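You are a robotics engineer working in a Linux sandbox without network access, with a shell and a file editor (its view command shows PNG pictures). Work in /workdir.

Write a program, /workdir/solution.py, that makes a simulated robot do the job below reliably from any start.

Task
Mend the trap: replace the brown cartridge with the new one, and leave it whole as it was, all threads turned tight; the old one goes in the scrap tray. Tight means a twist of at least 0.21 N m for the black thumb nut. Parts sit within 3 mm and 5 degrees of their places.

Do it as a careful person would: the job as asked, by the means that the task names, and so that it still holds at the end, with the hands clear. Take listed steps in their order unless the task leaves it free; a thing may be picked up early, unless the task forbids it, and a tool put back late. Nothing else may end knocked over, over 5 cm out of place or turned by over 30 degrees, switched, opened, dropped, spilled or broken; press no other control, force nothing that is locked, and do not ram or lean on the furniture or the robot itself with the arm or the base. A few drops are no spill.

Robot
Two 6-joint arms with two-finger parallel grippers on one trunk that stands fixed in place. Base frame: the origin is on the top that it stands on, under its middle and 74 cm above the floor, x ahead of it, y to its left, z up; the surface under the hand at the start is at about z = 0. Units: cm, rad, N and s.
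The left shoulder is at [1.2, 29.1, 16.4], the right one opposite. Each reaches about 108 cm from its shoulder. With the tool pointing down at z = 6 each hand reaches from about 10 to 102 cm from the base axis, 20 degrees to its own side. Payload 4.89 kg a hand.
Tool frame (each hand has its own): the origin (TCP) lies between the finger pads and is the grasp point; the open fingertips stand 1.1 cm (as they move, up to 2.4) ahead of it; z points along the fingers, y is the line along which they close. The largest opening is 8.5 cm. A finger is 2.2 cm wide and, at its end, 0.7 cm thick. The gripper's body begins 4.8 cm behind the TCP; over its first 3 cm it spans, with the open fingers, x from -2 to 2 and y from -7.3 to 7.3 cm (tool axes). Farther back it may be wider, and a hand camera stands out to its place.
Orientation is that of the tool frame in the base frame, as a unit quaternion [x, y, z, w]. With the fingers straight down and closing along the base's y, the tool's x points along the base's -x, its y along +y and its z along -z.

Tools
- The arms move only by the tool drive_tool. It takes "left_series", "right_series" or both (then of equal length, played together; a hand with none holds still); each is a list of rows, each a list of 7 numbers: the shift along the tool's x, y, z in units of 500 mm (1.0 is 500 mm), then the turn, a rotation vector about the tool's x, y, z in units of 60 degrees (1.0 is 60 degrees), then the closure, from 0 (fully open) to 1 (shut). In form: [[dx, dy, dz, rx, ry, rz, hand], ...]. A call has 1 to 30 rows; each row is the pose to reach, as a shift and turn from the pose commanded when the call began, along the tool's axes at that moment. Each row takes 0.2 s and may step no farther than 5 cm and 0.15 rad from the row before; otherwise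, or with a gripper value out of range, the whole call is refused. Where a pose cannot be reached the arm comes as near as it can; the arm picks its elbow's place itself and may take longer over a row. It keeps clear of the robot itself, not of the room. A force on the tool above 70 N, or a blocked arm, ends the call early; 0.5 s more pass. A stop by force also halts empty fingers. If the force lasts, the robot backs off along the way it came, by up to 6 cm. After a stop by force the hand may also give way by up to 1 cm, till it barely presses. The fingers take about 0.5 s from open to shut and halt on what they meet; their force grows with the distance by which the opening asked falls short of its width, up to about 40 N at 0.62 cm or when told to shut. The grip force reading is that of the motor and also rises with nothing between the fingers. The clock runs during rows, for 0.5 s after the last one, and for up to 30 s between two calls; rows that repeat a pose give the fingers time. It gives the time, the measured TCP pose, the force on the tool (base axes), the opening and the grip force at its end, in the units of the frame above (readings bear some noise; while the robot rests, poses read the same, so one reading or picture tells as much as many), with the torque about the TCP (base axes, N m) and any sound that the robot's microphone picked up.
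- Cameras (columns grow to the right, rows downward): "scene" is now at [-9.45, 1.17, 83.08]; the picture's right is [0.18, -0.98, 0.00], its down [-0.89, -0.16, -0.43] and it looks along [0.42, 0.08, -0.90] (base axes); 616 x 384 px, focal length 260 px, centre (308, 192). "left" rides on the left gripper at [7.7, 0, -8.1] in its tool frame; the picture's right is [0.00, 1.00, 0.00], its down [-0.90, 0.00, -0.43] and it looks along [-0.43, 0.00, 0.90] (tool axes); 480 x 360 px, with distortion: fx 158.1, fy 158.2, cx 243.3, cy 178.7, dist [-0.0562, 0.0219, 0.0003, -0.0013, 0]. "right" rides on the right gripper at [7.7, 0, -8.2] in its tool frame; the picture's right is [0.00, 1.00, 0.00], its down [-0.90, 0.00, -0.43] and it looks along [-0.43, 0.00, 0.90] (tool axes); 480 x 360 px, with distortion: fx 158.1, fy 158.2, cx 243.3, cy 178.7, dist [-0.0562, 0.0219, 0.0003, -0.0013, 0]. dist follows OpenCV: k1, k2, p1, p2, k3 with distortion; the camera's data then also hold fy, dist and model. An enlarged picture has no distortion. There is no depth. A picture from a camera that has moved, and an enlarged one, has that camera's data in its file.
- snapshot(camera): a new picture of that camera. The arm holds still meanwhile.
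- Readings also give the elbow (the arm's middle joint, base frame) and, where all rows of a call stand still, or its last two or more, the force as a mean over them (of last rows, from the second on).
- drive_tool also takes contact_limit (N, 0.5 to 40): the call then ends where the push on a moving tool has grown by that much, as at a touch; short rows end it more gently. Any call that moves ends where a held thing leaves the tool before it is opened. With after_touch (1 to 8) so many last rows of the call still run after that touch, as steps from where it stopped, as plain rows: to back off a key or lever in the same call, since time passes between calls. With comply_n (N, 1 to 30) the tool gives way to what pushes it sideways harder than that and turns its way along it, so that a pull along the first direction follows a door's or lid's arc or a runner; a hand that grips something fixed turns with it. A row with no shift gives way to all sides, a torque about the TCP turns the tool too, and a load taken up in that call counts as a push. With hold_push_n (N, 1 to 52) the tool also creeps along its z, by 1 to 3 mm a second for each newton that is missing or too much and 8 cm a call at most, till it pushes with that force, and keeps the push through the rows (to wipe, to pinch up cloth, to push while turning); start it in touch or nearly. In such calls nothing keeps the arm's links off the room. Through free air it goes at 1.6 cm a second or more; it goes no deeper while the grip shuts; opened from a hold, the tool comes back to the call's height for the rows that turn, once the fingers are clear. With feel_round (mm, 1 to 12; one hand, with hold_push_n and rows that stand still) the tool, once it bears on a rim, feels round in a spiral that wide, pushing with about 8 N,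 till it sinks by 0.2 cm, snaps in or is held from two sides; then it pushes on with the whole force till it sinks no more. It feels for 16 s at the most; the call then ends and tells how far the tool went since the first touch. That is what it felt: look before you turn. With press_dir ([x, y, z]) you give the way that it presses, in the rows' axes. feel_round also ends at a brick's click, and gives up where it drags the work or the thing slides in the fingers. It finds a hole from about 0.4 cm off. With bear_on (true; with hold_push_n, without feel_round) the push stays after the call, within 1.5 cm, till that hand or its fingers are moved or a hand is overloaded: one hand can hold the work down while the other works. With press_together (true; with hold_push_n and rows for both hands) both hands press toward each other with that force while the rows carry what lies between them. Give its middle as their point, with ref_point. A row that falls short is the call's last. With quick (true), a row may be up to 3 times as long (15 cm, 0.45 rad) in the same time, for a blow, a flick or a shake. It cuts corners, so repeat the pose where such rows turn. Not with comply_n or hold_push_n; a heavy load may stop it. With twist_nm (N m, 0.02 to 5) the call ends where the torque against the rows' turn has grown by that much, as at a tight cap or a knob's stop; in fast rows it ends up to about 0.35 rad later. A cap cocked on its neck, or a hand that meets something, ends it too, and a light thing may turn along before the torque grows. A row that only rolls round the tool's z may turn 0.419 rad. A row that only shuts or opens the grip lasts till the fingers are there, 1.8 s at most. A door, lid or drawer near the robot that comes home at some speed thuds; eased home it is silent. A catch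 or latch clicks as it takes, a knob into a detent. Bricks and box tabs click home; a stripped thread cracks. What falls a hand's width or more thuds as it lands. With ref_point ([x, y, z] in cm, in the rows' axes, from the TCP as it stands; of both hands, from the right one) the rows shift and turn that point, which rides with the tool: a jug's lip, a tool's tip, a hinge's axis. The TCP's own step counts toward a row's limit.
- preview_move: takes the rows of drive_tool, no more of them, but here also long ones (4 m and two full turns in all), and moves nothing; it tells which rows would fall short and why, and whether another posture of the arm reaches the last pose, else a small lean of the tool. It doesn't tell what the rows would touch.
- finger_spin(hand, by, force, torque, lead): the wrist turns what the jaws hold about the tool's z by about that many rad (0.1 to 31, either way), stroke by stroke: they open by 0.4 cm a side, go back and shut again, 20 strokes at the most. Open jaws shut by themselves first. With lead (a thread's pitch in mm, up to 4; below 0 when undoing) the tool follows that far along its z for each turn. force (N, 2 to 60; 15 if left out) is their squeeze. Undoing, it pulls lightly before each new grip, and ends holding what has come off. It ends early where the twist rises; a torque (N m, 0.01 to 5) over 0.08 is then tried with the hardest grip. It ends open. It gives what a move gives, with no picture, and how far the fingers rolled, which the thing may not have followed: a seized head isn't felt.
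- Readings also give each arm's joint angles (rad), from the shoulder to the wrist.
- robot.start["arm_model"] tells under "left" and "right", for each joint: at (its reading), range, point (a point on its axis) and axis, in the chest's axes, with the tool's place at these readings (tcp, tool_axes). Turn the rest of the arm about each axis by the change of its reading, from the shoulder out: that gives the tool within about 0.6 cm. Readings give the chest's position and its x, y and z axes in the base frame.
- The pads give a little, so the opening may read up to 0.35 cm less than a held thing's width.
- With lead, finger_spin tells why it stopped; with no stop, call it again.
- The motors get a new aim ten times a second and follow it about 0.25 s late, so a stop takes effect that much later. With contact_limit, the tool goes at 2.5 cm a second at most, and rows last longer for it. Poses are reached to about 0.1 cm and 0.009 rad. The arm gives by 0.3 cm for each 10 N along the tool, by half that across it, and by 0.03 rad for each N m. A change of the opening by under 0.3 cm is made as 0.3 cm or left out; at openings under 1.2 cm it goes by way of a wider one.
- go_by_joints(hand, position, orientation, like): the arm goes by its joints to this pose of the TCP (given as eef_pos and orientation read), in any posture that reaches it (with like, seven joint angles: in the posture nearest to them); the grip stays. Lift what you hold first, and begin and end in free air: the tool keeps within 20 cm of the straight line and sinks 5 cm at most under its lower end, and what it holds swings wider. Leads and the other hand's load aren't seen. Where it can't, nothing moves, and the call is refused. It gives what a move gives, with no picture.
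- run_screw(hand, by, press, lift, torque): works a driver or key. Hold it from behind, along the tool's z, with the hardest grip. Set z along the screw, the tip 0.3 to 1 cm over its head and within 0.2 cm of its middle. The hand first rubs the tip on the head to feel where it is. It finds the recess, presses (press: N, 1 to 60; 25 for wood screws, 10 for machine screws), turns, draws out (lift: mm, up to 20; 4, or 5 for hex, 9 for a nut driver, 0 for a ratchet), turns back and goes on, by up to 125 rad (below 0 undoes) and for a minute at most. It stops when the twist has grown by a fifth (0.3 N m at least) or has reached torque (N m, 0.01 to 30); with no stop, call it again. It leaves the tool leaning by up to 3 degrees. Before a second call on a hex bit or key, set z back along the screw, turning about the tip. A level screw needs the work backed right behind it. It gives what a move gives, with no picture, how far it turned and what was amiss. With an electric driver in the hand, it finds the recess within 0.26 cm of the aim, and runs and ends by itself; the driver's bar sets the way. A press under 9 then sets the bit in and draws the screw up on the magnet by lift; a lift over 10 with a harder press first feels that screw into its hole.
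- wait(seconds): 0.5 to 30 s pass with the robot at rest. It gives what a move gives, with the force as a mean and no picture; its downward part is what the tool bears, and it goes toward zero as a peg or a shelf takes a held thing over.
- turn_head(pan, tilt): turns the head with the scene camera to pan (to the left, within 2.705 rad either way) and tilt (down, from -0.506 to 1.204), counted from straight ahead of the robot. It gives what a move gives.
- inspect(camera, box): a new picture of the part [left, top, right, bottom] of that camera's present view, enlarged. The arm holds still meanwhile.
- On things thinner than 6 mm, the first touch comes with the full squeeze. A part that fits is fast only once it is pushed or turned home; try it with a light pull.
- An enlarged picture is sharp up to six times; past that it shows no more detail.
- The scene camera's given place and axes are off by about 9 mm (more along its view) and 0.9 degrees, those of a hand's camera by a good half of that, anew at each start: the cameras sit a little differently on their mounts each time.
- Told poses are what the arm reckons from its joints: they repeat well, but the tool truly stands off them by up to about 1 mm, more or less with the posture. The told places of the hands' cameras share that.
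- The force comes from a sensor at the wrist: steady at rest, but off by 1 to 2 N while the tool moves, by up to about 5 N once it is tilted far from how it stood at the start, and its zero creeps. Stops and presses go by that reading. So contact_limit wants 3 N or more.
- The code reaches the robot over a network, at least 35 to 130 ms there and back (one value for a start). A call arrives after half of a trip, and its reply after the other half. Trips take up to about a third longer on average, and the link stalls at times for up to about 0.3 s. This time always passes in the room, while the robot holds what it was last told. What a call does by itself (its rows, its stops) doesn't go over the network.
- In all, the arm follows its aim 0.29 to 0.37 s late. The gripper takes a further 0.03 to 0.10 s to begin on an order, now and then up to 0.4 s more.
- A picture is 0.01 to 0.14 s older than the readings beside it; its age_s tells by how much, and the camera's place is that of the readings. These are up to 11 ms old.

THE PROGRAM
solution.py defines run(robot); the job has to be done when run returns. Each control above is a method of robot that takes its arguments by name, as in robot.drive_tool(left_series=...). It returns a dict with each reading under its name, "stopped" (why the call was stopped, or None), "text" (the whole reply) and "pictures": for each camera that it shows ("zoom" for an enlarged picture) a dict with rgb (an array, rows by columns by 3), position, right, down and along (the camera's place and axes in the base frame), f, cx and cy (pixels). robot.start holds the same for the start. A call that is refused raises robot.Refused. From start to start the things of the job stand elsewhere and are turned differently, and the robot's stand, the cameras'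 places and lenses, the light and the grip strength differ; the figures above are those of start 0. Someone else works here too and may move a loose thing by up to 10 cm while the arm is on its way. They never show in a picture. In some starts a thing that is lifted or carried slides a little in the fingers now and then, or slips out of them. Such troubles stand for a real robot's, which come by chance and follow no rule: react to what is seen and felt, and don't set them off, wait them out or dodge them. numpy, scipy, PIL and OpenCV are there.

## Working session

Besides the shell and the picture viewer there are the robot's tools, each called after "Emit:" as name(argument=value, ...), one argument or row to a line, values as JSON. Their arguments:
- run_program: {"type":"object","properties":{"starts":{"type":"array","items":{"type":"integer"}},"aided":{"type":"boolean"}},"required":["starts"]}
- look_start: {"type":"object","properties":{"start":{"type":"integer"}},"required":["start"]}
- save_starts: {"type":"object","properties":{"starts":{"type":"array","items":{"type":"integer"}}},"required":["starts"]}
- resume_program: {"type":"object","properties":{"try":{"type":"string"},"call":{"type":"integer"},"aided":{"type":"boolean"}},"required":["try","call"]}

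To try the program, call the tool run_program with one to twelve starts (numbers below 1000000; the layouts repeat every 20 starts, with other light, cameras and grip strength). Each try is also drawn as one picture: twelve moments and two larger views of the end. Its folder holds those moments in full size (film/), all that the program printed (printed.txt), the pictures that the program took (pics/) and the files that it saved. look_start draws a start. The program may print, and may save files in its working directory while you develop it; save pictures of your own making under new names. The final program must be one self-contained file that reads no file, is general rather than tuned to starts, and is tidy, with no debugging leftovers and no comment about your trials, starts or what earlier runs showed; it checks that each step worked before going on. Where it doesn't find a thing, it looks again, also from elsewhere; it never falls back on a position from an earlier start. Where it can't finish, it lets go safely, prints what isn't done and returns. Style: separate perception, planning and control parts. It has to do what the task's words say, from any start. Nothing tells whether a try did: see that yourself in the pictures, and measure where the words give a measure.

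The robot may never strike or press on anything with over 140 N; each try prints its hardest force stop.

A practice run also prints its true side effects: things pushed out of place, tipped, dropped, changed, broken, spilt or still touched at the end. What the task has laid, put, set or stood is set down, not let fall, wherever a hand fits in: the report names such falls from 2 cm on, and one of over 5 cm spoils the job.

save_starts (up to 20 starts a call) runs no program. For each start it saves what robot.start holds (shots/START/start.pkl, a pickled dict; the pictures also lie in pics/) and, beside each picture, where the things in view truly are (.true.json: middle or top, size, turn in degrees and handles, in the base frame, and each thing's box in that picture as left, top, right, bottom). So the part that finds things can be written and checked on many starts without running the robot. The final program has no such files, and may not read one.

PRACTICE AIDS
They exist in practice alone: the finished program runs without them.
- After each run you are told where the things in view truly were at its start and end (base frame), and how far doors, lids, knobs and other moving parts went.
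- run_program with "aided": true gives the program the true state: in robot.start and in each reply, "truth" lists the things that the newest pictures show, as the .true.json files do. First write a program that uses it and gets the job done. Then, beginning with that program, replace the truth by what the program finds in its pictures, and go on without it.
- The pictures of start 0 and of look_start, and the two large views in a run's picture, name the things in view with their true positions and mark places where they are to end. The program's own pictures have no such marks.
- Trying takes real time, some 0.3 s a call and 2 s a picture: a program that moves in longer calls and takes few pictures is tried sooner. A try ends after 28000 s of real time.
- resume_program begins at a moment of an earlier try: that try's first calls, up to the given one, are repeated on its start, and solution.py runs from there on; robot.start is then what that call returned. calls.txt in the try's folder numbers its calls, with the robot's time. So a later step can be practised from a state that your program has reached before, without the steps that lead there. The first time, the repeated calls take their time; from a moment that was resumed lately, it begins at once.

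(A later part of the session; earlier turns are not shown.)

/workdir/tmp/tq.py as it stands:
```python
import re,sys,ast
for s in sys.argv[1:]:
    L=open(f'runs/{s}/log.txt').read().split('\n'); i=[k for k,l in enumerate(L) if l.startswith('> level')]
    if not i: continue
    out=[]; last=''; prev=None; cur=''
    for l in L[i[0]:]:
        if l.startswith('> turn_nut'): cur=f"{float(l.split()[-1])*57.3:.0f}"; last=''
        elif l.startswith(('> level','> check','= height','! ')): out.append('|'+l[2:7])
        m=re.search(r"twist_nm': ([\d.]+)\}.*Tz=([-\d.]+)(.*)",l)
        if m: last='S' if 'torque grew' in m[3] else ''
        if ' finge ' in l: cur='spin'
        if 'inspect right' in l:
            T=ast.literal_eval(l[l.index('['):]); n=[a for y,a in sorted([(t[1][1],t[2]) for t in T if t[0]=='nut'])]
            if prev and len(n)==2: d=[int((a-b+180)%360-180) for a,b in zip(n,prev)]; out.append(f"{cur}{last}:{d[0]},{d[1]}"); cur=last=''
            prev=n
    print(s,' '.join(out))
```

```bash
cd /workdir; n=$(grep -n "SETBACK" runs/018_start22/log.txt | head -1 | cut -d: -f1); sed -n "$((n-14)),$((n+62))p" runs/018_start22/log.txt | cut -c1-260
```

```text
  128 t=242.4 drive 15  p=[28.45, -0.59, 14.79] j7=2.80 w=4.44 F=[0.1, 0.6, -0.2] Tz=-0.01 
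  129 t=244.0 drive 3  p=[28.46, -0.59, 14.81] j7=2.80 w=3.0 F=[0.26, 0.37, 0.26] Tz=-0.01 
  130 t=247.8 drive 15  p=[28.48, -0.56, 14.89] j7=-2.81 w=3.0 F=[0.6, 0.5, -0.6] Tz=-0.02 
  131 t=249.2 drive 3  p=[28.48, -0.56, 14.89] j7=-2.80 w=3.0 F=[0.39, 0.58, -0.46] Tz=-0.02 
  132 t=250.9 drive 5  p=[28.48, -0.57, 15.15] j7=-2.80 w=3.0 F=[0.39, 0.52, -0.64] Tz=-0.03 
  133 t=252.1 drive 2  p=[28.46, -0.57, 14.9] j7=-2.80 w=3.0 F=[0.2, 0.0, 1.1] Tz=-0.01 
= pull [0.0, 0.0, 0.3] -> 0.76
  134 t=254.3 drive 7 {'contact_limit': 8} p=[28.47, -0.57, 16.33] j7=-2.80 w=3.0 F=[-0.1, 0.0, -1.0] Tz=-0.03 
> set_down [38.49, -14.99, 2.55] 2.36
> release [38.49, -14.99, 2.55] 2.36
  135 t=255.5 drive 2  p=[28.46, -0.56, 17.88] j7=-2.80 w=3.0 F=[-0.3, 0.8, -1.0] Tz=-0.02 
  136 t=257.7 drive 7  p=[38.54, -14.97, 17.82] j7=-2.41 w=3.0 F=[-0.5, 0.9, -0.3] Tz=0.0 
  137 t=259.1 drive 3  p=[38.53, -14.96, 17.86] j7=-1.99 w=3.0 F=[0.1, 0.1, -0.6] Tz=-0.01 
  138 t=262.9 drive 29 {'contact_limit': 4.0} p=[38.5, -14.95, 10.28] j7=-1.99 w=0.0 F=[0.1, 0.2, -0.2] Tz=-0.01 ['stopped in row 16 (right hand): the held thing left the tool; the commanded pose is now the measured one']
! SETBACK the part slipped out of the fingers
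> recover
  139 t=264.2 drive 3  p=[38.51, -14.94, 10.29] j7=-1.99 w=0.0 F=[0.24, 0.11, 0.01] Tz=-0.01 
  140 t=266.2 drive 6  p=[38.48, -14.93, 20.97] j7=-1.99 w=0.0 F=[0.0, -0.1, -1.2] Tz=-0.04 
> lay_aside thumb nut
> search thumb nut
  142 t=267.8 drive 3  p=[38.49, -14.93, 25.98] j7=-1.99 w=0.0 F=[0.3, 0.5, -1.1] Tz=-0.02 
  143 t=269.0 drive 2  p=[38.49, -14.93, 25.97] j7=-1.91 w=0.0 F=[1.0, 0.2, -1.4] Tz=-0.02 
  144 inspect right [('new', [41.7, -5.6, 2.8], -87.0, 0), ('hood', [28.5, -5.0, 6.8], -90.0, 0), ('bar', [28.5, -5.0, 10.9], -90.0, 0), ('nut', [33.9, -15.2, 0.9], -68.0, 180), ('nut', [38.6, 4.0, 0.9], -21.0, 0), ('old', [28.5, -5.0, 6.1], -90.0, 0)]
# find thumb nut 75 0.0  0.1s
# find thumb nut 9264 0.64 [33.96, -15.23, 0.9] z[0.0, -0.0, -1.0] err 0.07 tilt 180 0.7s
> fetch thumb nut
  145 t=271.5 drive 3  p=[38.49, -14.93, 25.96] j7=-1.92 w=4.44 F=[0.95, 0.32, -1.38] Tz=-0.02 
= choose_yaw thumb nut [33.96, -15.23, 2.55] [-1.83, -1.57, -1.31, -1.05, -0.79, -0.52, -0.26, 0.0, 0.26, 0.52, 0.79, 1.05, 1.31, 1.57, 1.83, 2.09, 2.36, 2.62, 2.88, 3.14, 3.4] -> 2.36
  147 t=273.1 drive 3  p=[33.96, -15.19, 25.97] j7=-1.94 w=4.44 F=[0.4, 0.7, -0.3] Tz=-0.02 
  148 t=274.4 drive 3  p=[33.96, -15.22, 21.03] j7=-1.94 w=4.44 F=[-0.3, 0.0, 0.3] Tz=0.01 
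  149 inspect right [('new', [41.7, -5.6, 2.8], -87.0, 0), ('hood', [28.5, -5.0, 6.8], -90.0, 0), ('bar', [28.5, -5.0, 10.9], -90.0, 0), ('nut', [33.9, -15.2, 0.9], -68.0, 180), ('nut', [38.6, 4.0, 0.9], -21.0, 0), ('old', [28.5, -5.0, 6.1], -90.0, 0)]
> refresh 
# find thumb nut 75 0.77 [38.75, 3.85, 0.9] z[0.0, 0.0, 1.0] err 0.21 tilt 0 0.1s
# find thumb nut 75 0.63 [33.91, -15.21, 0.9] z[0.0, -0.0, -1.0] err 0.01 tilt 180 0.1s
# find thumb nut 4999 0.63 [33.91, -15.21, 0.9] z[0.0, -0.0, -1.0] err 0.01 tilt 180 0.5s
# find new cartridge 75 0.76 [41.79, -5.61, 2.75] z[0.0, 0.0, 1.0] err 0.09 tilt 0 0.1s
# find thumb nut 75 0.63 [33.91, -15.21, 0.9] z[0.0, -0.0, -1.0] err 0.01 tilt 180 0.1s
# find thumb nut 4999 0.63 [33.91, -15.21, 0.9] z[0.0, -0.0, -1.0] err 0.01 tilt 180 0.5s
  150 t=277.1 drive 2  p=[33.87, -15.18, 21.01] j7=-1.94 w=4.44 F=[-0.4, -0.1, 0.3] Tz=-0.01 
  151 t=283.3 drive 27 {'contact_limit': 4.0} p=[33.9, -15.2, 7.79] j7=-1.94 w=4.44 F=[0.3, 1.0, 0.3] Tz=-0.01 
  152 t=284.5 drive 2 {'contact_limit': 4.0} p=[33.91, -15.2, 7.8] j7=-1.94 w=4.44 F=[0.28, 0.76, 0.39] Tz=-0.01 
  153 inspect right [('new', [41.7, -5.6, 2.8], -87.0, 0), ('hood', [28.5, -5.0, 6.8], -90.0, 0), ('bar', [28.5, -5.0, 10.9], -90.0, 0), ('nut', [33.9, -15.2, 0.9], -68.0, 180), ('nut', [38.6, 4.0, 0.9], -21.0, 0), ('old', [28.5, -5.0, 6.1], -90.0, 0)]
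# find thumb nut 75 0.65 [33.91, -15.16, 0.9] z[0.0, -0.0, -1.0] err 0.04 tilt 180 0.1s
> pick thumb nut Solid(half=array([1.45, 1.45, 0.9 ]), round=True, centre=array([ 33.905, -15.165
  154 t=286.0 drive 2  p=[33.91, -15.2, 7.8] j7=-1.94 w=4.44 F=[0.2, 0.7, 0.2] Tz=-0.01 
  155 t=289.0 drive 11 {'contact_limit': 5} p=[33.85, -15.2, 2.56] j7=-1.94 w=4.44 F=[0.5, 0.8, 0.8] Tz=-0.02 
  156 t=290.2 drive 2 {'contact_limit': 5} p=[33.85, -15.2, 2.57] j7=-1.94 w=4.44 F=[0.61, 0.85, 0.72] Tz=-0.01 
  157 t=291.8 drive 3  p=[33.85, -15.2, 2.56] j7=-1.94 w=2.96 F=[0.5, 0.86, 0.67] Tz=-0.02 
! SETBACK there is no room for the thumb nut
> recover
  160 t=293.9 drive 3  p=[33.85, -15.2, 2.56] j7=-1.94 w=2.96 F=[0.56, 0.92, 0.56] Tz=-0.02 
  161 t=296.5 drive 9  p=[33.79, -15.19, 21.0] j7=-1.94 w=2.96 F=[0.0, 0.2, -1.4] Tz=-0.04 
! SETBACK there is no room for the thumb nut
> recover
  164 t=298.6 drive 3  p=[33.8, -15.19, 20.98] j7=-1.94 w=2.96 F=[0.04, 0.23, -1.48] Tz=-0.03 
! SETBACK there is no room for the thumb nut
> recover
  167 t=300.8 drive 3  p=[33.8, -15.19, 20.99] j7=-1.94 w=2.96 F=[0.04, 0.21, -1.47] Tz=-0.04 
! SETBACK there is no room for the thumb nut
> recover
  170 t=302.9 drive 3  p=[33.8, -15.19, 20.99] j7=-1.94 w=2.96 F=[-0.02, 0.18, -1.47] Tz=-0.04 
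! SETBACK there is no room for the thumb nut
> let_go
> recover
  173 t=305.1 drive 3  p=[33.8, -15.19, 20.98] j7=-1.94 w=2.96 F=[-0.02, 0.2, -1.46] Tz=-0.04 
! SETBACK there is no room for the thumb nut
> recover
  176 t=307.2 drive 3  p=[33.8, -15.19, 20.98] j7=-1.94 w=2.96 F=[-0.05, 0.22, -1.48] Tz=-0.04 
! SETBACK there is no room for the thumb nut
> recover
  179 t=309.4 drive 3  p=[33.8, -15.19, 20.98] j7=-1.94 w=2.96 F=[0.0, 0.24, -1.48] Tz=-0.03 
! SETBACK there is no room for the thumb nut
> recover
  182 t=311.5 drive 3  p=[33.8, -15.19, 20.99] j7=-1.94 w=2.96 F=[-0.02, 0.25, -1.51] Tz=-0.04 
! SETBACK there is no room for the thumb nut
> recover
  185 t=313.6 drive 3  p=[33.8, -15.19, 20.99] j7=-1.94 w=2.96 F=[-0.05, 0.22, -1.53] Tz=-0.04 
```

```bash
cd /workdir; for s in 20 21 23 24 25; do echo == $s; awk '/^> level/{f=1} f' runs/018_start$s/log.txt | grep -E "twist_nm': 0.37|^> level|SETBACK" | sed -E "s/.*j7=([-0-9.]+).*Tz=([-0-9.]+)(.*)/\1:\2 \3/; s/\['stopped: .*torque grew[^]]*\]/STOP/" | cut -c1-60 | tr '\n' '|'; echo; done; grep -m3 "torque grew" runs/018_start20/log.txt | cut -c1-400
```

```text
== 20
> level|0.22:0.02  |0.90:0.02  |0.39:0.03  |1.06:0.07  |0.56:0.03  |1.24:0.09  |0.73:0.13  |1.40:0.08  |0.90:-0.01  |1.45:-0.26  ['stopped in row 3 (right hand): the torque grew|1.06:0.16  |1.45:-0.4  ['stopped in row 2 (right hand): the torque grew |1.09:-0.37  ['stopped in row 3 (right hand): the torque grew|1.47:-0.38  ['stopped in row 3 (right hand): the torque grew|
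== 21
> level|0.24:0.07  |1.35:-0.16  ['stopped in row 6 (right hand): the torque grew|0.41:0.09  |1.36:-0.31  ['stopped in row 3 (right hand): the torque grew|0.57:0.08  |1.37:-0.31  ['stopped in row 3 (right hand): the torque grew|0.74:0.15  |1.38:-0.38  ['stopped in row 3 (right hand): the torque grew|0.91:0.25  |1.54:0.09  |1.08:0.25  |1.57:-0.41  ['stopped in row 3 (right hand): the torque grew|1.15:-0.27  ['stopped in row 3 (right hand): the torque grew|1.61:-0.38  ['stopped in row 3 (right hand): the torque grew|
== 23
> level|0.41:0.02  |1.55:-0.08  ['stopped in row 3 (right hand): the torque grew|0.56:0.15  |1.57:-0.42  ['stopped in row 3 (right hand): the torque grew|0.74:0.22  |1.58:-0.45  ['stopped in row 3 (right hand): the torque grew|0.91:0.23  |1.58:-0.34  ['stopped in row 3 (right hand): the torque grew|1.03:-0.25  ['stopped in row 5 (right hand): the torque grew|1.59:-0.45  ['stopped in row 3 (right hand): the torque grew|
== 24
> level|2.79:0.08  |-0.06:-0.11  ['stopped in row 7 (right hand): the torque gre|-0.19:0.1  |-0.01:-0.17  ['stopped in row 3 (right hand): the torque gre|-0.02:0.11  |0.02:-0.38  ['stopped in row 3 (right hand): the torque grew|0.14:0.17  |0.03:-0.46  ['stopped in row 3 (right hand): the torque grew|0.30:0.24  |0.03:-0.4  ['stopped in row 3 (right hand): the torque grew |0.41:-0.19  ['stopped in row 4 (right hand): the torque grew|0.04:-0.35  ['stopped in row 3 (right hand): the torque grew|
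== 25
> level|-0.50:-0.5  ['stopped in row 3 (right hand): the torque grew|-1.16:0.06  |-0.35:0.2  |-0.98:0.09  |-0.27:-0.32  ['stopped in row 4 (right hand): the torque gre|-0.81:0.1  |-0.26:-0.53  ['stopped in row 3 (right hand): the torque gre|-0.65:0.09  |-0.25:-0.37  ['stopped in row 3 (right hand): the torque gre|-0.49:0.13  |-0.23:-0.32  ['stopped in row 3 (right hand): the torque gre|-0.31:0.06  |-0.23:-0.31  ['stopped in row 3 (right hand): the torque gre|-0.14:0.16  |-0.23:-0.39  ['stopped in row 2 (right hand): the torque gre|0.03:0.1  |-0.23:-0.24  ['stopped in row 3 (right hand): the torque gre|0.20:0.2  |-0.22:-0.27  ['stopped in row 3 (right hand): the torque gre|0.36:0.17  |-0.22:-0.31  ['stopped in row 3 (right hand): the torque gre|0.53:0.01  |-0.20:-0.13  ['stopped in row 4 (right hand): the torque gre|0.72:0.08  |-0.04:0.09  |0.89:0.25  |! SETBACK the nuts do not get tight|> level|-0.73:0.11  |0.70:0.07  |-0.56:0.14  |0.87:0.12  |-0.39:0.18  |1.04:0.13  |-0.28:-0.2  ['stopped in row 4 (right hand): the torque grew|1.20:0.24  |-0.13:0.34  |1.35:-0.23  ['stopped in row 5 (right hand): the torque grew|-0.11:-0.44  ['stopped in row 2 (right hand): the torque gre|1.36:-0.29  ['stopped in row 3 (right hand): the torque grew|
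  388 t=735.0 drive 25 {'twist_nm': 0.12} p=[28.5, -0.56, 14.05] j7=1.96 w=2.96 F=[0.3, 0.0, -0.9] Tz=-0.13 ['stopped in row 23 (right hand): the torque grew by the amount asked; the commanded pose is now the measured one']
  411 t=791.2 drive 25 {'twist_nm': 0.12} p=[28.45, -9.39, 14.04] j7=0.92 w=2.88 F=[0.3, -0.5, 1.2] Tz=-0.11 ['stopped in row 12 (right hand): the torque grew by the amount asked; the commanded pose is now the measured one']
  421 t=810.5 drive 25 {'twist_nm': 0.12} p=[28.52, -0.61, 14.03] j7=1.60 w=2.92 F=[0.9, -0.3, 0.8] Tz=-0.06 ['stopped in row 23 (right hand): the torque grew by the amount asked; the commanded pose is now the measured one']
```

```bash
cd /workdir; for s in 20 21 23 24 25; do echo == $s; awk '/^> check/{f=1} f' runs/018_start$s/log.txt | grep -E "inspect|TORQ" | sed -E "s/\('(new|old|hood|bar|tray)'[^)]*\),? ?//g" | cut -c1-200; done; tail -32 runs/018_start20/log.txt | cut -c1-170; ls runs | cut -d_ -f1 | uniq -c | tr '\n' ' '
```

```text
== 20
  564 inspect right [('nut', [28.5, -0.6, 12.4], -85.0, 0), ('nut', [28.5, -9.4, 12.4], -70.0, 0), ]
  569 inspect right [('nut', [28.5, -0.6, 12.4], -85.0, 0), ('nut', [28.5, -9.4, 12.4], -70.0, 0), ]
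  578 inspect right [('nut', [28.5, -0.6, 12.4], -85.0, 0), ('nut', [28.5, -9.4, 12.4], -70.0, 0), ]
  603 inspect right [('nut', [28.5, -0.6, 12.4], -85.0, 0), ('nut', [28.5, -9.4, 12.4], -73.0, 0), ]
  612 inspect right [('nut', [28.5, -0.6, 12.4], -85.0, 0), ('nut', [28.5, -9.4, 12.4], -73.0, 0), ]
  637 inspect right [('nut', [28.5, -0.6, 12.4], -87.0, 0), ('nut', [28.5, -9.4, 12.4], -73.0, 0), ]
TORQUES [[-7, -10, -7, -12, -5, -15, -22, -13, -25, -10, -16, -22], [-10, -6, -19, -30, -24, -17, -19, -21, -13, -11, -26, -13]]
== 21
  579 inspect right [('nut', [28.5, -0.6, 12.4], -92.0, 0), ('nut', [28.5, -9.4, 12.4], -72.0, 0), ]
  585 inspect right [('nut', [28.5, -0.6, 12.4], -92.0, 0), ('nut', [28.5, -9.4, 12.4], -72.0, 0), ]
  594 inspect right [('nut', [28.5, -0.6, 12.4], -92.0, 0), ('nut', [28.5, -9.4, 12.4], -72.0, 0), ]
  619 inspect right [('nut', [28.5, -0.6, 12.4], -92.0, 0), ('nut', [28.5, -9.4, 12.4], -76.0, 0), ]
  628 inspect right [('nut', [28.5, -0.6, 12.4], -92.0, 0), ('nut', [28.5, -9.4, 12.4], -76.0, 0), ]
  653 inspect right [('nut', [28.5, -0.6, 12.4], -95.0, 0), ('nut', [28.5, -9.4, 12.4], -76.0, 0), ]
TORQUES [[-24, -15, -22, -16, -20, -15, -22, -24, -26, -18, -27, -22], [-7, -16, -25, -26, -17, -8, -25, -16, -26, -18, -29, -20]]
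== 23
  543 inspect right [('nut', [28.5, -0.6, 12.4], -90.0, 0), ('nut', [28.5, -9.4, 12.4], -68.0, 0), ]
  548 inspect right [('nut', [28.5, -0.6, 12.4], -90.0, 0), ('nut', [28.5, -9.4, 12.4], -68.0, 0), ]
  557 inspect right [('nut', [28.5, -0.6, 12.4], -90.0, 0), ('nut', [28.5, -9.4, 12.4], -68.0, 0), ]
  582 inspect right [('nut', [28.5, -0.6, 12.4], -90.0, 0), ('nut', [28.5, -9.4, 12.4], -71.0, 0), ]
  591 inspect right [('nut', [28.5, -0.6, 12.4], -90.0, 0), ('nut', [28.5, -9.4, 12.4], -71.0, 0), ]
  616 inspect right [('nut', [28.5, -0.6, 12.4], -92.0, 0), ('nut', [28.5, -9.4, 12.4], -71.0, 0), ]
TORQUES [[4, -16, -17, -19, -18, -24, -12, -18, -13, -23, -20, -25], [-9, -22, -12, -23, -10, -19, -25, -16, -15, -27, -8, -35]]
== 24
  572 inspect right [('nut', [28.5, -0.6, 12.4], 179.0, 0), ('nut', [28.5, -9.4, 12.4], 148.0, 0), ]
  577 inspect right [('nut', [28.5, -0.6, 12.4], 179.0, 0), ('nut', [28.5, -9.4, 12.4], 148.0, 0), ]
  586 inspect right [('nut', [28.5, -0.6, 12.4], 179.0, 0), ('nut', [28.5, -9.4, 12.4], 148.0, 0), ]
  611 inspect right [('nut', [28.5, -0.6, 12.4], 179.0, 0), ('nut', [28.5, -9.4, 12.4], 144.0, 0), ]
  620 inspect right [('nut', [28.5, -0.6, 12.4], 179.0, 0), ('nut', [28.5, -9.4, 12.4], 144.0, 0), ]
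  645 inspect right [('nut', [28.5, -0.6, 12.4], 176.0, 0), ('nut', [28.5, -9.4, 12.4], 144.0, 0), ]
TORQUES [[-4, -8, -17, 3, -10, -8, -24, -29, -24, -27, -3, -9], [5, -22, -20, -33, -18, -29, -25, -9, -44, 1, -37, -5]]
== 25
  838 inspect right [('nut', [28.5, -0.6, 12.4], -70.0, 0), ('nut', [28.5, -9.4, 12.4], -91.0, 0), ]
  843 inspect right [('nut', [28.5, -0.6, 12.4], -70.0, 0), ('nut', [28.5, -9.4, 12.4], -91.0, 0), ]
  852 inspect right [('nut', [28.5, -0.6, 12.4], -70.0, 0), ('nut', [28.5, -9.4, 12.4], -91.0, 0), ]
  877 inspect right [('nut', [28.5, -0.6, 12.4], -70.0, 0), ('nut', [28.5, -9.4, 12.4], -94.0, 0), ]
  886 inspect right [('nut', [28.5, -0.6, 12.4], -70.0, 0), ('nut', [28.5, -9.4, 12.4], -94.0, 0), ]
  911 inspect right [('nut', [28.5, -0.6, 12.4], -74.0, 0), ('nut', [28.5, -9.4, 12.4], -94.0, 0), ]
TORQUES [[-42, 6, -10, -8, -10, -51, -35, -17, -39, 3, -45, -27], [-22, -21, -26, -21, -28, -31, -13, -29, -31, -22, -28, -20]]
  610 t=1087.1 drive 2 {'contact_limit': 5} p=[28.56, -0.55, 14.1] j7=-1.68 w=4.4 F=[1.36, 0.64, 0.07] Tz=-0.02 
  611 t=1088.5 drive 3  p=[28.53, -0.59, 14.11] j7=-1.68 w=2.92 F=[0.12, -0.24, 1.11] Tz=0.03 
  612 inspect right [('new', [28.5, -5.0, 6.1], 166.0, 0), ('hood', [28.6, -5.0, 6.8], -90.0, 0), ('bar', [28.5, -5.0, 10.9], -90.0, 0), ('nut', [28.5, -0.6, 12.4], -85.0
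  613 t=1089.7 drive 2  p=[28.53, -0.59, 14.11] j7=-1.68 w=2.88 F=[0.9, 0.9, 0.6] Tz=0.18 
  614 t=1090.8 wait  {'seconds': 0.5} p=[28.53, -0.59, 14.1] j7=-1.68 w=2.88 F=[1.21, 0.8, 1.14] Tz=0.1 
  615 t=1091.9 drive 2  p=[28.53, -0.59, 14.1] j7=-1.68 w=2.88 F=[0.2, -0.1, 0.2] Tz=0.22 
  616 t=1093.0 wait  {'seconds': 0.5} p=[28.53, -0.59, 14.09] j7=-1.67 w=2.88 F=[1.22, 0.51, 1.01] Tz=0.06 
  617 t=1094.0 drive 2  p=[28.54, -0.59, 14.09] j7=-1.67 w=2.88 F=[-1.0, -3.1, 3.0] Tz=0.12 
  618 t=1095.1 wait  {'seconds': 0.5} p=[28.53, -0.59, 14.08] j7=-1.67 w=2.88 F=[1.29, -0.06, 0.68] Tz=0.19 
  619 t=1096.2 drive 2  p=[28.53, -0.59, 14.08] j7=-1.66 w=2.88 F=[2.5, 2.0, 0.1] Tz=0.3 
  620 t=1097.3 wait  {'seconds': 0.5} p=[28.53, -0.59, 14.08] j7=-1.66 w=2.88 F=[1.12, 0.45, 1.02] Tz=0.3 
  621 t=1098.4 drive 2  p=[28.53, -0.59, 14.07] j7=-1.65 w=2.88 F=[3.3, 2.8, 0.2] Tz=0.34 
  622 t=1099.5 wait  {'seconds': 0.5} p=[28.53, -0.59, 14.07] j7=-1.65 w=2.88 F=[1.21, 0.73, 0.88] Tz=0.24 
  623 t=1100.5 drive 2  p=[28.53, -0.59, 14.06] j7=-1.64 w=2.88 F=[2.9, 3.4, 0.7] Tz=0.15 
  624 t=1101.6 wait  {'seconds': 0.5} p=[28.53, -0.59, 14.06] j7=-1.64 w=2.88 F=[1.03, 0.5, 1.38] Tz=0.17 
  625 t=1102.7 drive 2  p=[28.53, -0.59, 14.05] j7=-1.64 w=2.88 F=[3.7, 2.4, 0.2] Tz=0.14 
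  626 t=1103.8 wait  {'seconds': 0.5} p=[28.53, -0.59, 14.05] j7=-1.64 w=2.88 F=[0.9, 0.21, 1.46] Tz=0.19 
  627 t=1104.9 drive 2  p=[28.53, -0.61, 14.06] j7=-1.63 w=2.88 F=[2.8, 1.9, -0.6] Tz=0.35 
  628 t=1106.0 wait  {'seconds': 0.5} p=[28.53, -0.61, 14.06] j7=-1.62 w=2.88 F=[0.74, -0.07, 0.34] Tz=0.21 
  629 t=1107.0 drive 2  p=[28.53, -0.61, 14.05] j7=-1.62 w=2.88 F=[3.1, 1.7, -0.7] Tz=0.2 
  630 t=1108.1 wait  {'seconds': 0.5} p=[28.53, -0.61, 14.05] j7=-1.62 w=2.88 F=[1.08, -0.31, 0.8] Tz=0.13 
  631 t=1109.2 drive 2  p=[28.53, -0.61, 14.05] j7=-1.61 w=2.88 F=[-1.4, -2.3, 2.4] Tz=0.17 
  632 t=1110.3 wait  {'seconds': 0.5} p=[28.53, -0.61, 14.04] j7=-1.61 w=2.88 F=[0.9, 0.28, 0.61] Tz=0.11 
  633 t=1111.4 drive 2  p=[28.53, -0.61, 14.04] j7=-1.61 w=2.92 F=[3.7, 3.0, -0.5] Tz=0.41 
  634 t=1112.4 wait  {'seconds': 0.5} p=[28.53, -0.61, 14.04] j7=-1.60 w=2.92 F=[1.14, 0.56, 0.77] Tz=0.26 
  635 t=1113.5 drive 2  p=[28.53, -0.61, 14.03] j7=-1.59 w=2.92 F=[-1.9, -3.1, 3.2] Tz=0.23 
  636 t=1114.6 wait  {'seconds': 0.5} p=[28.53, -0.61, 14.03] j7=-1.59 w=2.92 F=[1.36, 0.06, 0.77] Tz=0.13 
  637 inspect right [('new', [28.5, -5.0, 6.1], 166.0, 0), ('hood', [28.6, -5.0, 6.8], -90.0, 0), ('bar', [28.5, -5.0, 10.9], -90.0, 0), ('nut', [28.5, -0.6, 12.4], -87.0
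TORQUES [[-7, -10, -7, -12, -5, -15, -22, -13, -25, -10, -16, -22], [-10, -6, -19, -30, -24, -17, -19, -21, -13, -11, -26, -13]]
> let_go
  638 t=1117.0 drive 3  p=[28.53, -0.61, 14.03] j7=-1.59 w=4.4 F=[1.04, 0.67, -0.73] Tz=-0.01 
  639 t=1119.5 drive 9  p=[28.58, -0.63, 33.99] j7=-1.58 w=4.4 F=[0.9, 0.1, -1.0] Tz=-0.03 
      1 002       1 003       1 004       1 005       1 006       1 007       1 008       1 009      12 010       2 011       2 012       2 013       1 014      12 015       1 016      12 017       6 018 
```

```bash
cd /workdir; python3 tmp/tq.py $(ls runs | grep -E "^01[5-7]") 2>&1 | cut -c1-420; grep -h TORQUES runs/01[5-7]*/log.txt | cut -c1-260; grep -h -m2 " finge " runs/017_start*/log.txt | cut -c1-420 | head -8; head -50 dev/e10.py dev/e11.py | cut -c1-200
```

```text
Traceback (most recent call last):
  File "/workdir/tmp/tq.py", line 3, in <module>
    L=open(f'runs/{s}/log.txt').read().split('\n'); i=[k for k,l in enumerate(L) if l.startswith('> level')]
      ~~~~^^^^^^^^^^^^^^^^^^^^^
FileNotFoundError: [Errno 2] No such file or directory: 'runs/016_start5/log.txt'
TORQUES [[2, 13, -5, 4, 21, 2, 1, 1, -11, -3, -6, 13, -11, -4], [-12, -26, -30, -27, -28, -28, -25, -28, -31, -17, -23, -26, -16, -21], [-31, -33, -6, -8, -29, -34, -36, -34, -35, -35, 2, -11, -19, -34]]
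TORQUES [[-3, -13, 21, 7, 14, -10, -10, -15, -23, -11, -5, 1, -27, -6], [-8, 0, 1, -3, 0, -8, 8, -8, 13, -12, -12, 19, -9, 3], [1, 1, 0, 19, 12, -7, 10, -19, 5, -14, 7, -17, 8, 3]]
TORQUES [[-15, -8, -8, -19, -16, 18, 17, 14, 0, 20, 0, -17, 21, 22], [-4, 12, 2, -14, -25, -19, -24, -6, -17, -5, -4, -19, -28, -7], [-27, -29, -10, -28, -31, -23, -13, -28, 14, -3, -25, 7, 8, -28]]
TORQUES [[-1, -12, -41, -32, -35, -31, -33, -11, -15, -17, -29, -29, -42, -36], [-23, -12, -3, 2, -2, -10, 13, -9, -13, -10, -1, -1, -6, 7], [18, -7, 0, -14, 6, 16, 16, -8, -3, -1, 9, 14, -3, -18]]
TORQUES [[-17, -24, -19, -24, -22, -22, -6, -1, -22, -25, -7, -1, 7, -20], [-7, -8, 4, -5, -20, -5, 3, 12, -14, 35, 26, 32, 4, 23], [-12, -8, 5, 8, 11, 2, 6, 1, 15, 13, 12, 15, 18, 4]]
  670 t=1188.0 finge  {'hand': 'right', 'by': 1.0, 'force': 60, 'torque': 0.35, 'lead': 1.25} p=[28.51, -9.38, 13.99] j7=0.76 w=4.28 F=[-0.45, 0.49, 1.0] Tz=0.0 ['fingers rolled: 0.0', 'strokes: 2', 'stopped: the twist at the wrist rose to the torque asked for']
  681 t=1215.1 finge  {'hand': 'right', 'by': 1.0, 'force': 60, 'torque': 0.35, 'lead': 1.25} p=[28.47, -0.58, 13.98] j7=0.86 w=4.37 F=[-1.09, 0.52, 0.78] Tz=0.01 ['fingers rolled: 0.0', 'strokes: 2', 'stopped: the twist at the wrist rose to the torque asked for']
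  707 t=1217.2 finge  {'hand': 'right', 'by': 1.0, 'force': 60, 'torque': 0.35, 'lead': 1.25} p=[28.54, -9.38, 14.03] j7=0.80 w=4.41 F=[0.01, 0.11, -0.37] Tz=-0.02 ['fingers rolled: 0.0', 'strokes: 2', 'stopped: the twist at the wrist rose to the torque asked for']
  718 t=1243.6 finge  {'hand': 'right', 'by': 1.0, 'force': 60, 'torque': 0.35, 'lead': 1.25} p=[28.56, -0.57, 14.04] j7=0.95 w=4.41 F=[0.13, -0.01, -0.31] Tz=0.0 ['fingers rolled: 0.122', 'strokes: 2', 'stopped: the twist at the wrist rose to the torque asked for']
  696 t=1189.6 finge  {'hand': 'right', 'by': 1.0, 'force': 60, 'torque': 0.35, 'lead': 1.25} p=[28.56, -9.43, 13.97] j7=0.90 w=4.37 F=[-0.19, -0.61, 0.84] Tz=0.01 ['fingers rolled: 0.0', 'strokes: 2', 'stopped: the twist at the wrist rose to the torque asked for']
  707 t=1215.3 finge  {'hand': 'right', 'by': 1.0, 'force': 60, 'torque': 0.35, 'lead': 1.25} p=[28.5, -0.61, 13.97] j7=0.88 w=4.37 F=[-0.42, -0.5, 0.36] Tz=0.01 ['fingers rolled: 0.0', 'strokes: 2', 'stopped: the twist at the wrist rose to the torque asked for']
  866 t=1393.9 finge  {'hand': 'right', 'by': 1.0, 'force': 60, 'torque': 0.35, 'lead': 1.25} p=[28.51, -9.4, 13.99] j7=0.75 w=4.39 F=[-0.48, -0.79, 0.47] Tz=0.02 ['fingers rolled: 0.0', 'strokes: 2', 'stopped: the twist at the wrist rose to the torque asked for']
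  877 t=1419.1 finge  {'hand': 'right', 'by': 1.0, 'force': 60, 'torque': 0.35, 'lead': 1.25} p=[28.48, -0.57, 13.99] j7=0.91 w=4.39 F=[-0.47, -0.3, 0.48] Tz=0.01 ['fingers rolled: 0.0', 'strokes: 2', 'stopped: the twist at the wrist rose to the torque asked for']
==> dev/e10.py <==
def run(robot):
    def Z(p,z): return np.array([p[0],p[1],z],float)
    log=open('log.txt','w')
    def L(tag,full=False):
        a.zoom(a.pos-[0,0,2],9)
        n={round(x['centre'][1]-T[1]):x['yaw'] for x in a.truth if x['name']=='black thumb nut'}
        print(tag,'yaw %.2f'%a.yaw,'ez %.2f'%(a.pos-a.cp)[2],'z %.2f'%a.pos[2],a.width,a.grip,'Fz',a.force[2],'A',n.get(-4),'B',n.get(4),file=log,flush=True)
    def turn(by,tw,rate=0.05):
        y0=a.yaw; r=a.move(None,a.yaw+by,turn=rate,hold=0,**({'twist_nm':tw} if tw else {})); t=[a.torque[2]]
        st=r['stopped']
        for k in range(2): a.note(robot.wait(seconds=0.5)); t.append(a.torque[2])
        L('turn %+.2f tw %s went %+.2f stop %s T %s'%(by,tw,a.yaw-y0,(st or '')[:60],[float(v) for v in t]))
    T=np.array(things(robot.start['truth'],'red clamp bar')[0]['centre']); T[2]=0
    l = Arm(robot,'left'); l.move([50,36,44],0)
    a=Arm(robot,'right')
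    a.move([a.pos[0],a.pos[1],max(34,a.pos[2])],0); a.move(Z(T,34)); a.jaws(4.4)
    A=T+[0,-4.4,0]; B=T+[0,4.4,0]
    def at(P,yaw):
        a.jaws(4.4); a.move(Z(a.cp,17)); a.move(Z(P,17),yaw,turn=0.4) if np.linalg.norm((P-a.cp)[:2])<0.5 else (a.move(Z(P,17)),a.move(None,yaw,turn=0.4)); a.move(Z(P,14.0),contact_limit=6); a.jaws(0)
    a.move(Z(A,18),0)
    at(A,2.0)
    for tw in (0.2,0.25,0.3): turn(-1.2,tw)
    at(B,2.0)
    for tw in (0.2,0.25,0.3): turn(-1.2,tw)
    at(A,2.0)
    for tw in (0.2,0.3,0.4): turn(-1.2,tw)
    at(B,2.0)
    for tw in (0.2,0.3,0.4): turn(-1.2,tw)
    at(A,2.0)
    turn(-2.0,None,0.15)
    at(B,2.0)
    r=a.note(robot.finger_spin(hand='right',by=2.0,force=60,torque=0.35,lead=1.25)); a.sync(); L('spin')
    print([l for l in r['text'].split('\n') if not l.startswith(('left','right','chest','head'))],file=log)
    at(A,0.0)
    for tw in (0.1,0.15,0.2,0.25,0.3): turn(0.3,tw,0.02)
    a.jaws(4.4); a.move(Z(a.cp,18))

==> dev/e11.py <==
def run(robot):
    import re
    left=Hand(robot,'left'); left.move(LEFT_REST,0.0)
    h=Hand(robot,'right'); h.move(at(h.aim,34),0.0); h.jaws(6); h.move(np.array([28,0,34.])); h.move(np.array([28,0,24.]))
    out=open('log.txt','w'); why={}
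    for yaw in (-1.57,0,0.79,1.57,3.0):
        h.move(None,yaw); print('yaw',yaw,file=out)
        for x in (24,20,16,13,10,7,4):
            line=''
            for y in range(30,-31,-4):
                rows=[h._row(np.array([x,y,z]),tool_axes(yaw)) for z in (24,21,18,15,12,9,6,3)]
                t=robot.preview_move(right_series=[[*map(float,np.r_[s/50,w/np.radians(60)]),h.closure] for s,w in rows])['text']
                if 'every row' in t: line+=' ........'
                else:
                    m=re.search(r'short: row ([\d, ]+)\(row \d+: ([^;]*)',t); bad=[int(k) for k in m.group(1).replace(',',' ').split()] if m else []
                    c=why.setdefault(m.group(2) if m else t[:90],chr(97+len(why))); line+=' '+''.join(c if k in bad or not m else '.' for k in range(1,9))
            print('%2d'%x,line,file=out,flush=True)
    print(why,file=out)
```

```bash
cd /workdir; for d in runs/00*; do echo "== $d"; grep -l "tw 0.25" $d/log.txt 2>/dev/null; done 2>/dev/null | grep log.txt | xargs cat | cut -c1-220; cat dev/base.py | head -70
```

```text
import numpy as np, cv2, json, time
from scipy.spatial.transform import Rotation as R
DOWN = R.from_quat([0, 1, 0, 0])
def upright(yaw): return R.from_euler('z', yaw) * DOWN
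class Arm:
    def __init__(s, robot, side):
        s.robot, s.side = robot, side
        s.truth = []
        s.note(robot.start)
        s.closure = float(np.clip(1 - s.width / 8.5, 0, 1)) if s.grip < 5 else 1.0
        s.sync()
    def sync(s):
        s.cp=s.pos.copy(); s.cr=s.rot
        j=s.last[s.side+'_joint angles']
        guess=j[0]-j[6] if s.side=='right' else j[6]-j[0]
        y=np.arctan2(*(-s.rot.apply([1,0,0]))[[1,0]])
        s.yaw=y+2*np.pi*round((guess-y)/(2*np.pi))
    def note(s, r):
        if s.side + '_eef_pos' in r:
            s.last = r
            s.pos = np.array(r[s.side + '_eef_pos'], float)
            s.rot = R.from_quat(r[s.side + '_orientation'])
            s.width = r[s.side + '_width']; s.grip = r[s.side + '_finger_force']
            s.force = np.array(r.get(s.side + '_mean force',r[s.side + '_contact_force'])); s.torque = np.array(r[s.side + '_torque'])
        if r.get('truth'): s.truth = r['truth']
        return r
    def show(s, tag=''):
        print(f"{tag:12s} t={s.last['time']} pos={s.pos} e={np.round(s.pos-s.cp,2)} yaw={s.yaw:.2f} rv={np.round((s.rot*upright(s.yaw).inv()).as_rotvec(),3)} w={s.width} g={s.grip} F={s.force} T={s.torque}")
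        extra=[l for l in s.last['text'].split('\n') if not l.startswith(('left','right','chest','head','time'))]
        if extra: print('      ',extra)
    def drive(s, rows, **kw):
        return s.note(s.robot.drive_tool(**{s.side + '_series': [[float(v) for v in r] for r in rows]}, **kw))
    def move(s, pos=None, yaw=None, step=4.0, turn=0.14, hold=1, **kw):
        pos=s.cp.copy() if pos is None else np.array(pos,float); yaw=s.yaw if yaw is None else yaw
        n = int(max(1, np.ceil(np.linalg.norm(pos-s.cp) / step), np.ceil(abs(yaw-s.yaw) / turn)))
        way=[(s.cp+(pos-s.cp)*k/n, s.yaw+(yaw-s.yaw)*k/n) for k in range(1,n+1)]+[(pos,yaw)]*hold
        while way:
            part,way=way[:30],way[30:]
            rows=[]
            for p,y in part:
                w=(s.cr.inv()*upright(s.yaw)).as_rotvec()+[0,0,-(y-s.yaw)] if abs(y-s.yaw)>3 else (s.cr.inv()*upright(y)).as_rotvec()
                rows.append([*(s.cr.inv().apply(p-s.cp)/50),*(w/np.radians(60)),s.closure])
            r=s.drive(rows,**kw)
            if r['stopped'] or 'hold_push_n' in kw or 'comply_n' in kw: s.sync(); return r
            s.cp,s.yaw=part[-1][0].copy(),part[-1][1]; s.cr=upright(s.yaw)
        return r
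    def jaws(s, width):
        s.closure = float(np.clip(1 - width / 8.5, 0, 1))
        r=s.drive([[0] * 6 + [s.closure]] * 3)
        if r['stopped']: s.sync()
        return r
    def zoom(s, pt, half, name=None):
        cam = s.rot.inv().apply(np.asarray(pt) - s.pos) - [7.7, 0, -8.1]
        z = cam @ [-0.428, 0, 0.904]
        u = 243.3 + 158.1 * cam[1] / z; v = 178.7 + 158.1 * (cam @ [-0.904, 0, -0.428]) / z
        h = max(30, 158.1 * half / z); w = h * 4 / 3
        u = np.clip(u, w, 480 - w); v = np.clip(v, h, 360 - h)
        r = s.note(s.robot.inspect(camera=s.side, box=[int(u - w), int(v - h), int(u + w), int(v + h)]))
        return r['pictures']['zoom']
    def snap(s): return s.note(s.robot.snapshot(camera=s.side))['pictures'][s.side]
def things(t,name):
    return [x for x in t if x['name']==name]
def tr(a,name):
    print('   TRUTH',[(x['name'][:9],x['centre'],x['yaw'],x['tilt']) for x in a.truth if name in x['name'] and 'centre' in x])
```

```bash
cd /workdir; ls -d runs/00* runs/01[1-4]*; grep -rl "tw 0.25" runs --include=*.txt | head; grep -rh "tw " runs/00*/*.txt | head -40 | cut -c1-220
```

```text
runs/002_start0
runs/003_start0
runs/004_start0
runs/005_start0
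runs/006_start0
runs/007_start0
runs/008_start0
runs/009_start0
runs/011_start0
runs/011_start7
runs/012_start0
runs/012_start3
runs/013_start11
runs/013_start2
runs/014_start11
runs/012_start3/log.txt
runs/012_start0/log.txt
```

```bash
cd /workdir; cut -c1-230 runs/012_start0/log.txt; echo; cut -c1-230 runs/012_start3/log.txt
```

```text
grip yaw 2.00 ez 0.07 z 14.07 2.96 39.9 Fz 0.11 A -90.0 B -90.0
turn -1.20 tw 0.2 went -0.33 stop stopped in row 8 (right hand): the torque grew by the amount T [-0.18, -0.03, -0.08] yaw 1.67 ez 0.00 z 14.06 2.96 39.4 Fz 1.26 A -108.0 B -90.0
turn -1.20 tw 0.25 went -0.05 stop stopped in row 3 (right hand): the torque grew by the amount T [-0.2, -0.09, -0.02] yaw 1.62 ez 0.00 z 14.05 2.96 39.5 Fz 0.79 A -111.0 B -90.0
turn -1.20 tw 0.3 went -0.19 stop stopped in row 5 (right hand): the torque grew by the amount T [-0.25, -0.11, -0.05] yaw 1.43 ez 0.00 z 14.01 2.92 39.8 Fz 1.35 A -115.0 B -90.0
grip yaw 2.00 ez 0.04 z 14.04 2.96 40.1 Fz 1.05 A -115.0 B -90.0
turn -1.20 tw 0.2 went -0.03 stop stopped in row 3 (right hand): the torque grew by the amount T [-0.17, -0.12, -0.02] yaw 1.97 ez 0.00 z 14.04 2.96 39.9 Fz 0.25 A -115.0 B -91.0
turn -1.20 tw 0.25 went -0.08 stop stopped in row 3 (right hand): the torque grew by the amount T [-0.18, -0.06, 0.03] yaw 1.89 ez 0.00 z 14.04 2.96 39.9 Fz 0.65 A -115.0 B -96.0
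turn -1.20 tw 0.3 went -0.24 stop stopped in row 6 (right hand): the torque grew by the amount T [-0.24, -0.05, -0.04] yaw 1.65 ez 0.00 z 13.98 2.92 40.0 Fz 1.01 A -115.0 B -102.0
grip yaw 2.00 ez 0.01 z 14.01 2.96 39.8 Fz 1.16 A -115.0 B -102.0
turn -1.20 tw 0.2 went -0.02 stop stopped in row 3 (right hand): the torque grew by the amount T [-0.29, -0.19, -0.13] yaw 1.98 ez -0.01 z 13.98 2.92 39.1 Fz 1.69 A -113.0 B -102.0
turn -1.20 tw 0.3 went -0.02 stop stopped in row 3 (right hand): the torque grew by the amount T [-0.32, -0.15, -0.01] yaw 1.96 ez -0.01 z 13.97 2.88 39.2 Fz 1.46 A -113.0 B -102.0
turn -1.20 tw 0.4 went -0.09 stop stopped in row 3 (right hand): the torque grew by the amount T [-0.32, -0.2, -0.11] yaw 1.86 ez -0.01 z 13.96 2.88 38.2 Fz 1.46 A -118.0 B -102.0
grip yaw 2.00 ez 0.04 z 14.04 2.96 39.2 Fz 0.51 A -118.0 B -102.0
turn -1.20 tw 0.2 went +0.01 stop stopped in row 2 (right hand): the torque grew by the amount T [-0.18, -0.07, -0.02] yaw 2.01 ez -0.01 z 14.02 2.96 40.0 Fz 0.5 A -118.0 B -104.0
turn -1.20 tw 0.3 went -0.02 stop stopped in row 3 (right hand): the torque grew by the amount T [-0.27, -0.11, 0.01] yaw 1.99 ez 0.00 z 14.00 2.92 40.4 Fz 1.0 A -118.0 B -108.0
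turn -1.20 tw 0.4 went -0.04 stop stopped in row 3 (right hand): the torque grew by the amount T [-0.31, -0.11, -0.05] yaw 1.95 ez 0.00 z 13.99 2.92 40.1 Fz 0.97 A -118.0 B -111.0
grip yaw 2.00 ez 0.02 z 14.02 2.96 39.4 Fz 0.8 A -118.0 B -111.0
turn -2.00 tw None went -2.00 stop  T [0.23, 0.05, -0.25] yaw 0.00 ez -0.04 z 13.96 2.92 40.3 Fz 0.65 A -136.0 B -111.0
grip yaw 2.00 ez 0.06 z 14.06 2.92 39.9 Fz 1.17 A -136.0 B -111.0
spin yaw 1.98 ez 0.00 z 14.00 4.36 0.1 Fz -0.16 A -136.0 B -112.0
['time: 125.7', 'fingers rolled: 0.0', 'strokes: 2', 'stopped: the twist at the wrist rose to the torque asked for']
grip yaw 0.00 ez 0.05 z 14.05 2.88 39.8 Fz 1.26 A -136.0 B -112.0
turn +0.30 tw 0.1 went +0.01 stop stopped in row 3 (right hand): the torque grew by the amount T [0.28, -0.02, 0.22] yaw 0.01 ez -0.01 z 14.04 2.88 40.0 Fz 0.95 A -136.0 B -112.0
turn +0.30 tw 0.15 went +0.00 stop stopped in row 3 (right hand): the torque grew by the amount T [0.17, -0.04, 0.21] yaw 0.01 ez -0.01 z 14.02 2.88 40.0 Fz 0.69 A -135.0 B -112.0
turn +0.30 tw 0.2 went +0.01 stop stopped in row 3 (right hand): the torque grew by the amount T [0.26, 0.22, -0.19] yaw 0.02 ez -0.01 z 14.00 2.88 39.0 Fz 0.9 A -135.0 B -112.0
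turn +0.30 tw 0.25 went +0.00 stop stopped in row 3 (right hand): the torque grew by the amount T [0.32, 0.23, -0.17] yaw 0.02 ez 0.00 z 13.99 2.88 39.9 Fz 0.66 A -135.0 B -112.0
turn +0.30 tw 0.3 went +0.00 stop stopped in row 3 (right hand): the torque grew by the amount T [0.18, -0.09, 0.01] yaw 0.02 ez -0.01 z 13.97 2.88 39.4 Fz 0.69 A -135.0 B -112.0

grip yaw 2.00 ez 0.05 z 14.05 2.96 33.9 Fz -0.06 A -90.0 B -90.0
turn -1.20 tw 0.2 went -0.33 stop stopped in row 8 (right hand): the torque grew by the amount T [-0.15, -0.05, -0.02] yaw 1.67 ez 0.00 z 14.05 2.96 33.2 Fz 0.69 A -109.0 B -90.0
turn -1.20 tw 0.25 went -0.03 stop stopped in row 3 (right hand): the torque grew by the amount T [-0.14, -0.06, -0.02] yaw 1.64 ez 0.00 z 14.04 2.96 33.6 Fz 1.12 A -110.0 B -90.0
turn -1.20 tw 0.3 went -0.09 stop stopped in row 3 (right hand): the torque grew by the amount T [-0.23, -0.07, 0.01] yaw 1.54 ez 0.00 z 14.04 2.96 33.3 Fz 0.46 A -115.0 B -90.0
grip yaw 2.00 ez 0.06 z 14.06 2.96 34.3 Fz 0.53 A -115.0 B -90.0
turn -1.20 tw 0.2 went -0.02 stop stopped in row 3 (right hand): the torque grew by the amount T [-0.15, -0.03, 0.04] yaw 1.98 ez -0.01 z 14.05 2.96 33.4 Fz 0.41 A -115.0 B -91.0
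turn -1.20 tw 0.25 went -0.12 stop stopped in row 4 (right hand): the torque grew by the amount T [-0.16, -0.05, -0.02] yaw 1.86 ez 0.00 z 14.05 2.96 34.1 Fz 0.1 A -115.0 B -98.0
turn -1.20 tw 0.3 went -0.10 stop stopped in row 3 (right hand): the torque grew by the amount T [-0.25, -0.1, -0.01] yaw 1.76 ez 0.00 z 14.05 2.96 34.0 Fz 0.65 A -115.0 B -104.0
grip yaw 2.00 ez 0.05 z 14.05 2.96 34.1 Fz 1.02 A -115.0 B -104.0
turn -1.20 tw 0.2 went -0.03 stop stopped in row 3 (right hand): the torque grew by the amount T [-0.3, -0.19, -0.11] yaw 1.97 ez -0.01 z 14.03 2.91 33.8 Fz 1.62 A -114.0 B -104.0
turn -1.20 tw 0.3 went -0.01 stop stopped in row 3 (right hand): the torque grew by the amount T [-0.29, -0.09, -0.03] yaw 1.96 ez 0.00 z 14.03 2.91 33.9 Fz 1.52 A -114.0 B -104.0
turn -1.20 tw 0.4 went -0.03 stop stopped in row 3 (right hand): the torque grew by the amount T [-0.3, -0.1, -0.16] yaw 1.93 ez 0.00 z 14.03 2.91 33.5 Fz 1.41 A -115.0 B -104.0
grip yaw 2.00 ez 0.08 z 14.08 2.96 33.4 Fz 0.35 A -115.0 B -104.0
turn -1.20 tw 0.2 went +0.00 stop stopped in row 2 (right hand): the torque grew by the amount T [-0.23, -0.1, 0.01] yaw 2.00 ez 0.00 z 14.07 2.91 33.9 Fz 0.58 A -115.0 B -106.0
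turn -1.20 tw 0.3 went -0.02 stop stopped in row 3 (right hand): the torque grew by the amount T [-0.28, -0.04, 0.05] yaw 1.98 ez 0.00 z 14.06 2.91 34.0 Fz 0.94 A -115.0 B -107.0
turn -1.20 tw 0.4 went -0.06 stop stopped in row 3 (right hand): the torque grew by the amount T [-0.33, -0.17, 0.01] yaw 1.92 ez 0.00 z 14.06 2.91 34.2 Fz 0.8 A -115.0 B -111.0
grip yaw 2.00 ez 0.06 z 14.06 2.96 33.5 Fz 2.01 A -115.0 B -111.0
turn -2.00 tw None went -2.00 stop  T [0.33, 0.06, -0.17] yaw 0.00 ez -0.02 z 13.98 2.89 32.5 Fz -0.24 A -136.0 B -111.0
grip yaw 2.00 ez 0.10 z 14.10 2.91 33.5 Fz 1.55 A -136.0 B -111.0
spin yaw 2.01 ez 0.00 z 14.07 4.39 0.0 Fz -0.24 A -136.0 B -110.0
['time: 123.9', 'fingers rolled: 0.0', 'strokes: 2', 'stopped: the twist at the wrist rose to the torque asked for']
grip yaw 0.00 ez 0.07 z 14.07 2.89 34.0 Fz 0.59 A -136.0 B -110.0
turn +0.30 tw 0.1 went +0.01 stop stopped in row 3 (right hand): the torque grew by the amount T [0.03, 0.03, 0.06] yaw 0.01 ez -0.01 z 14.06 2.89 33.6 Fz 0.2 A -135.0 B -110.0
turn +0.30 tw 0.15 went +0.00 stop stopped in row 3 (right hand): the torque grew by the amount T [-0.03, 0.23, -0.25] yaw 0.02 ez 0.00 z 14.05 2.89 33.9 Fz 0.51 A -135.0 B -110.0
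turn +0.30 tw 0.2 went +0.00 stop stopped in row 3 (right hand): the torque grew by the amount T [0.14, 0.04, 0.06] yaw 0.02 ez -0.01 z 14.04 2.89 33.9 Fz 0.66 A -135.0 B -110.0
turn +0.30 tw 0.25 went +0.02 stop stopped in row 4 (right hand): the torque grew by the amount T [0.34, 0.35, -0.05] yaw 0.03 ez -0.01 z 14.03 2.89 33.9 Fz 0.56 A -134.0 B -110.0
turn +0.30 tw 0.3 went +0.00 stop stopped in row 3 (right hand): the torque grew by the amount T [0.29, -0.06, 0.19] yaw 0.03 ez 0.00 z 14.03 2.89 33.4 Fz 0.78 A -134.0 B -110.0
```

```bash
cd /workdir; ls runs/018_start20; sed -n 100,102p runs/018_start20/calls.txt | cut -c1-300; grep -rl "finger_force" runs/018_start20 | head -3
```

```text
calls.txt
film
film.png
log.txt
pics
pics.jsonl
printed.txt
solution.py
100 164.4 s drive_tool
101 168.0 s drive_tool
102 169.5 s drive_tool
```

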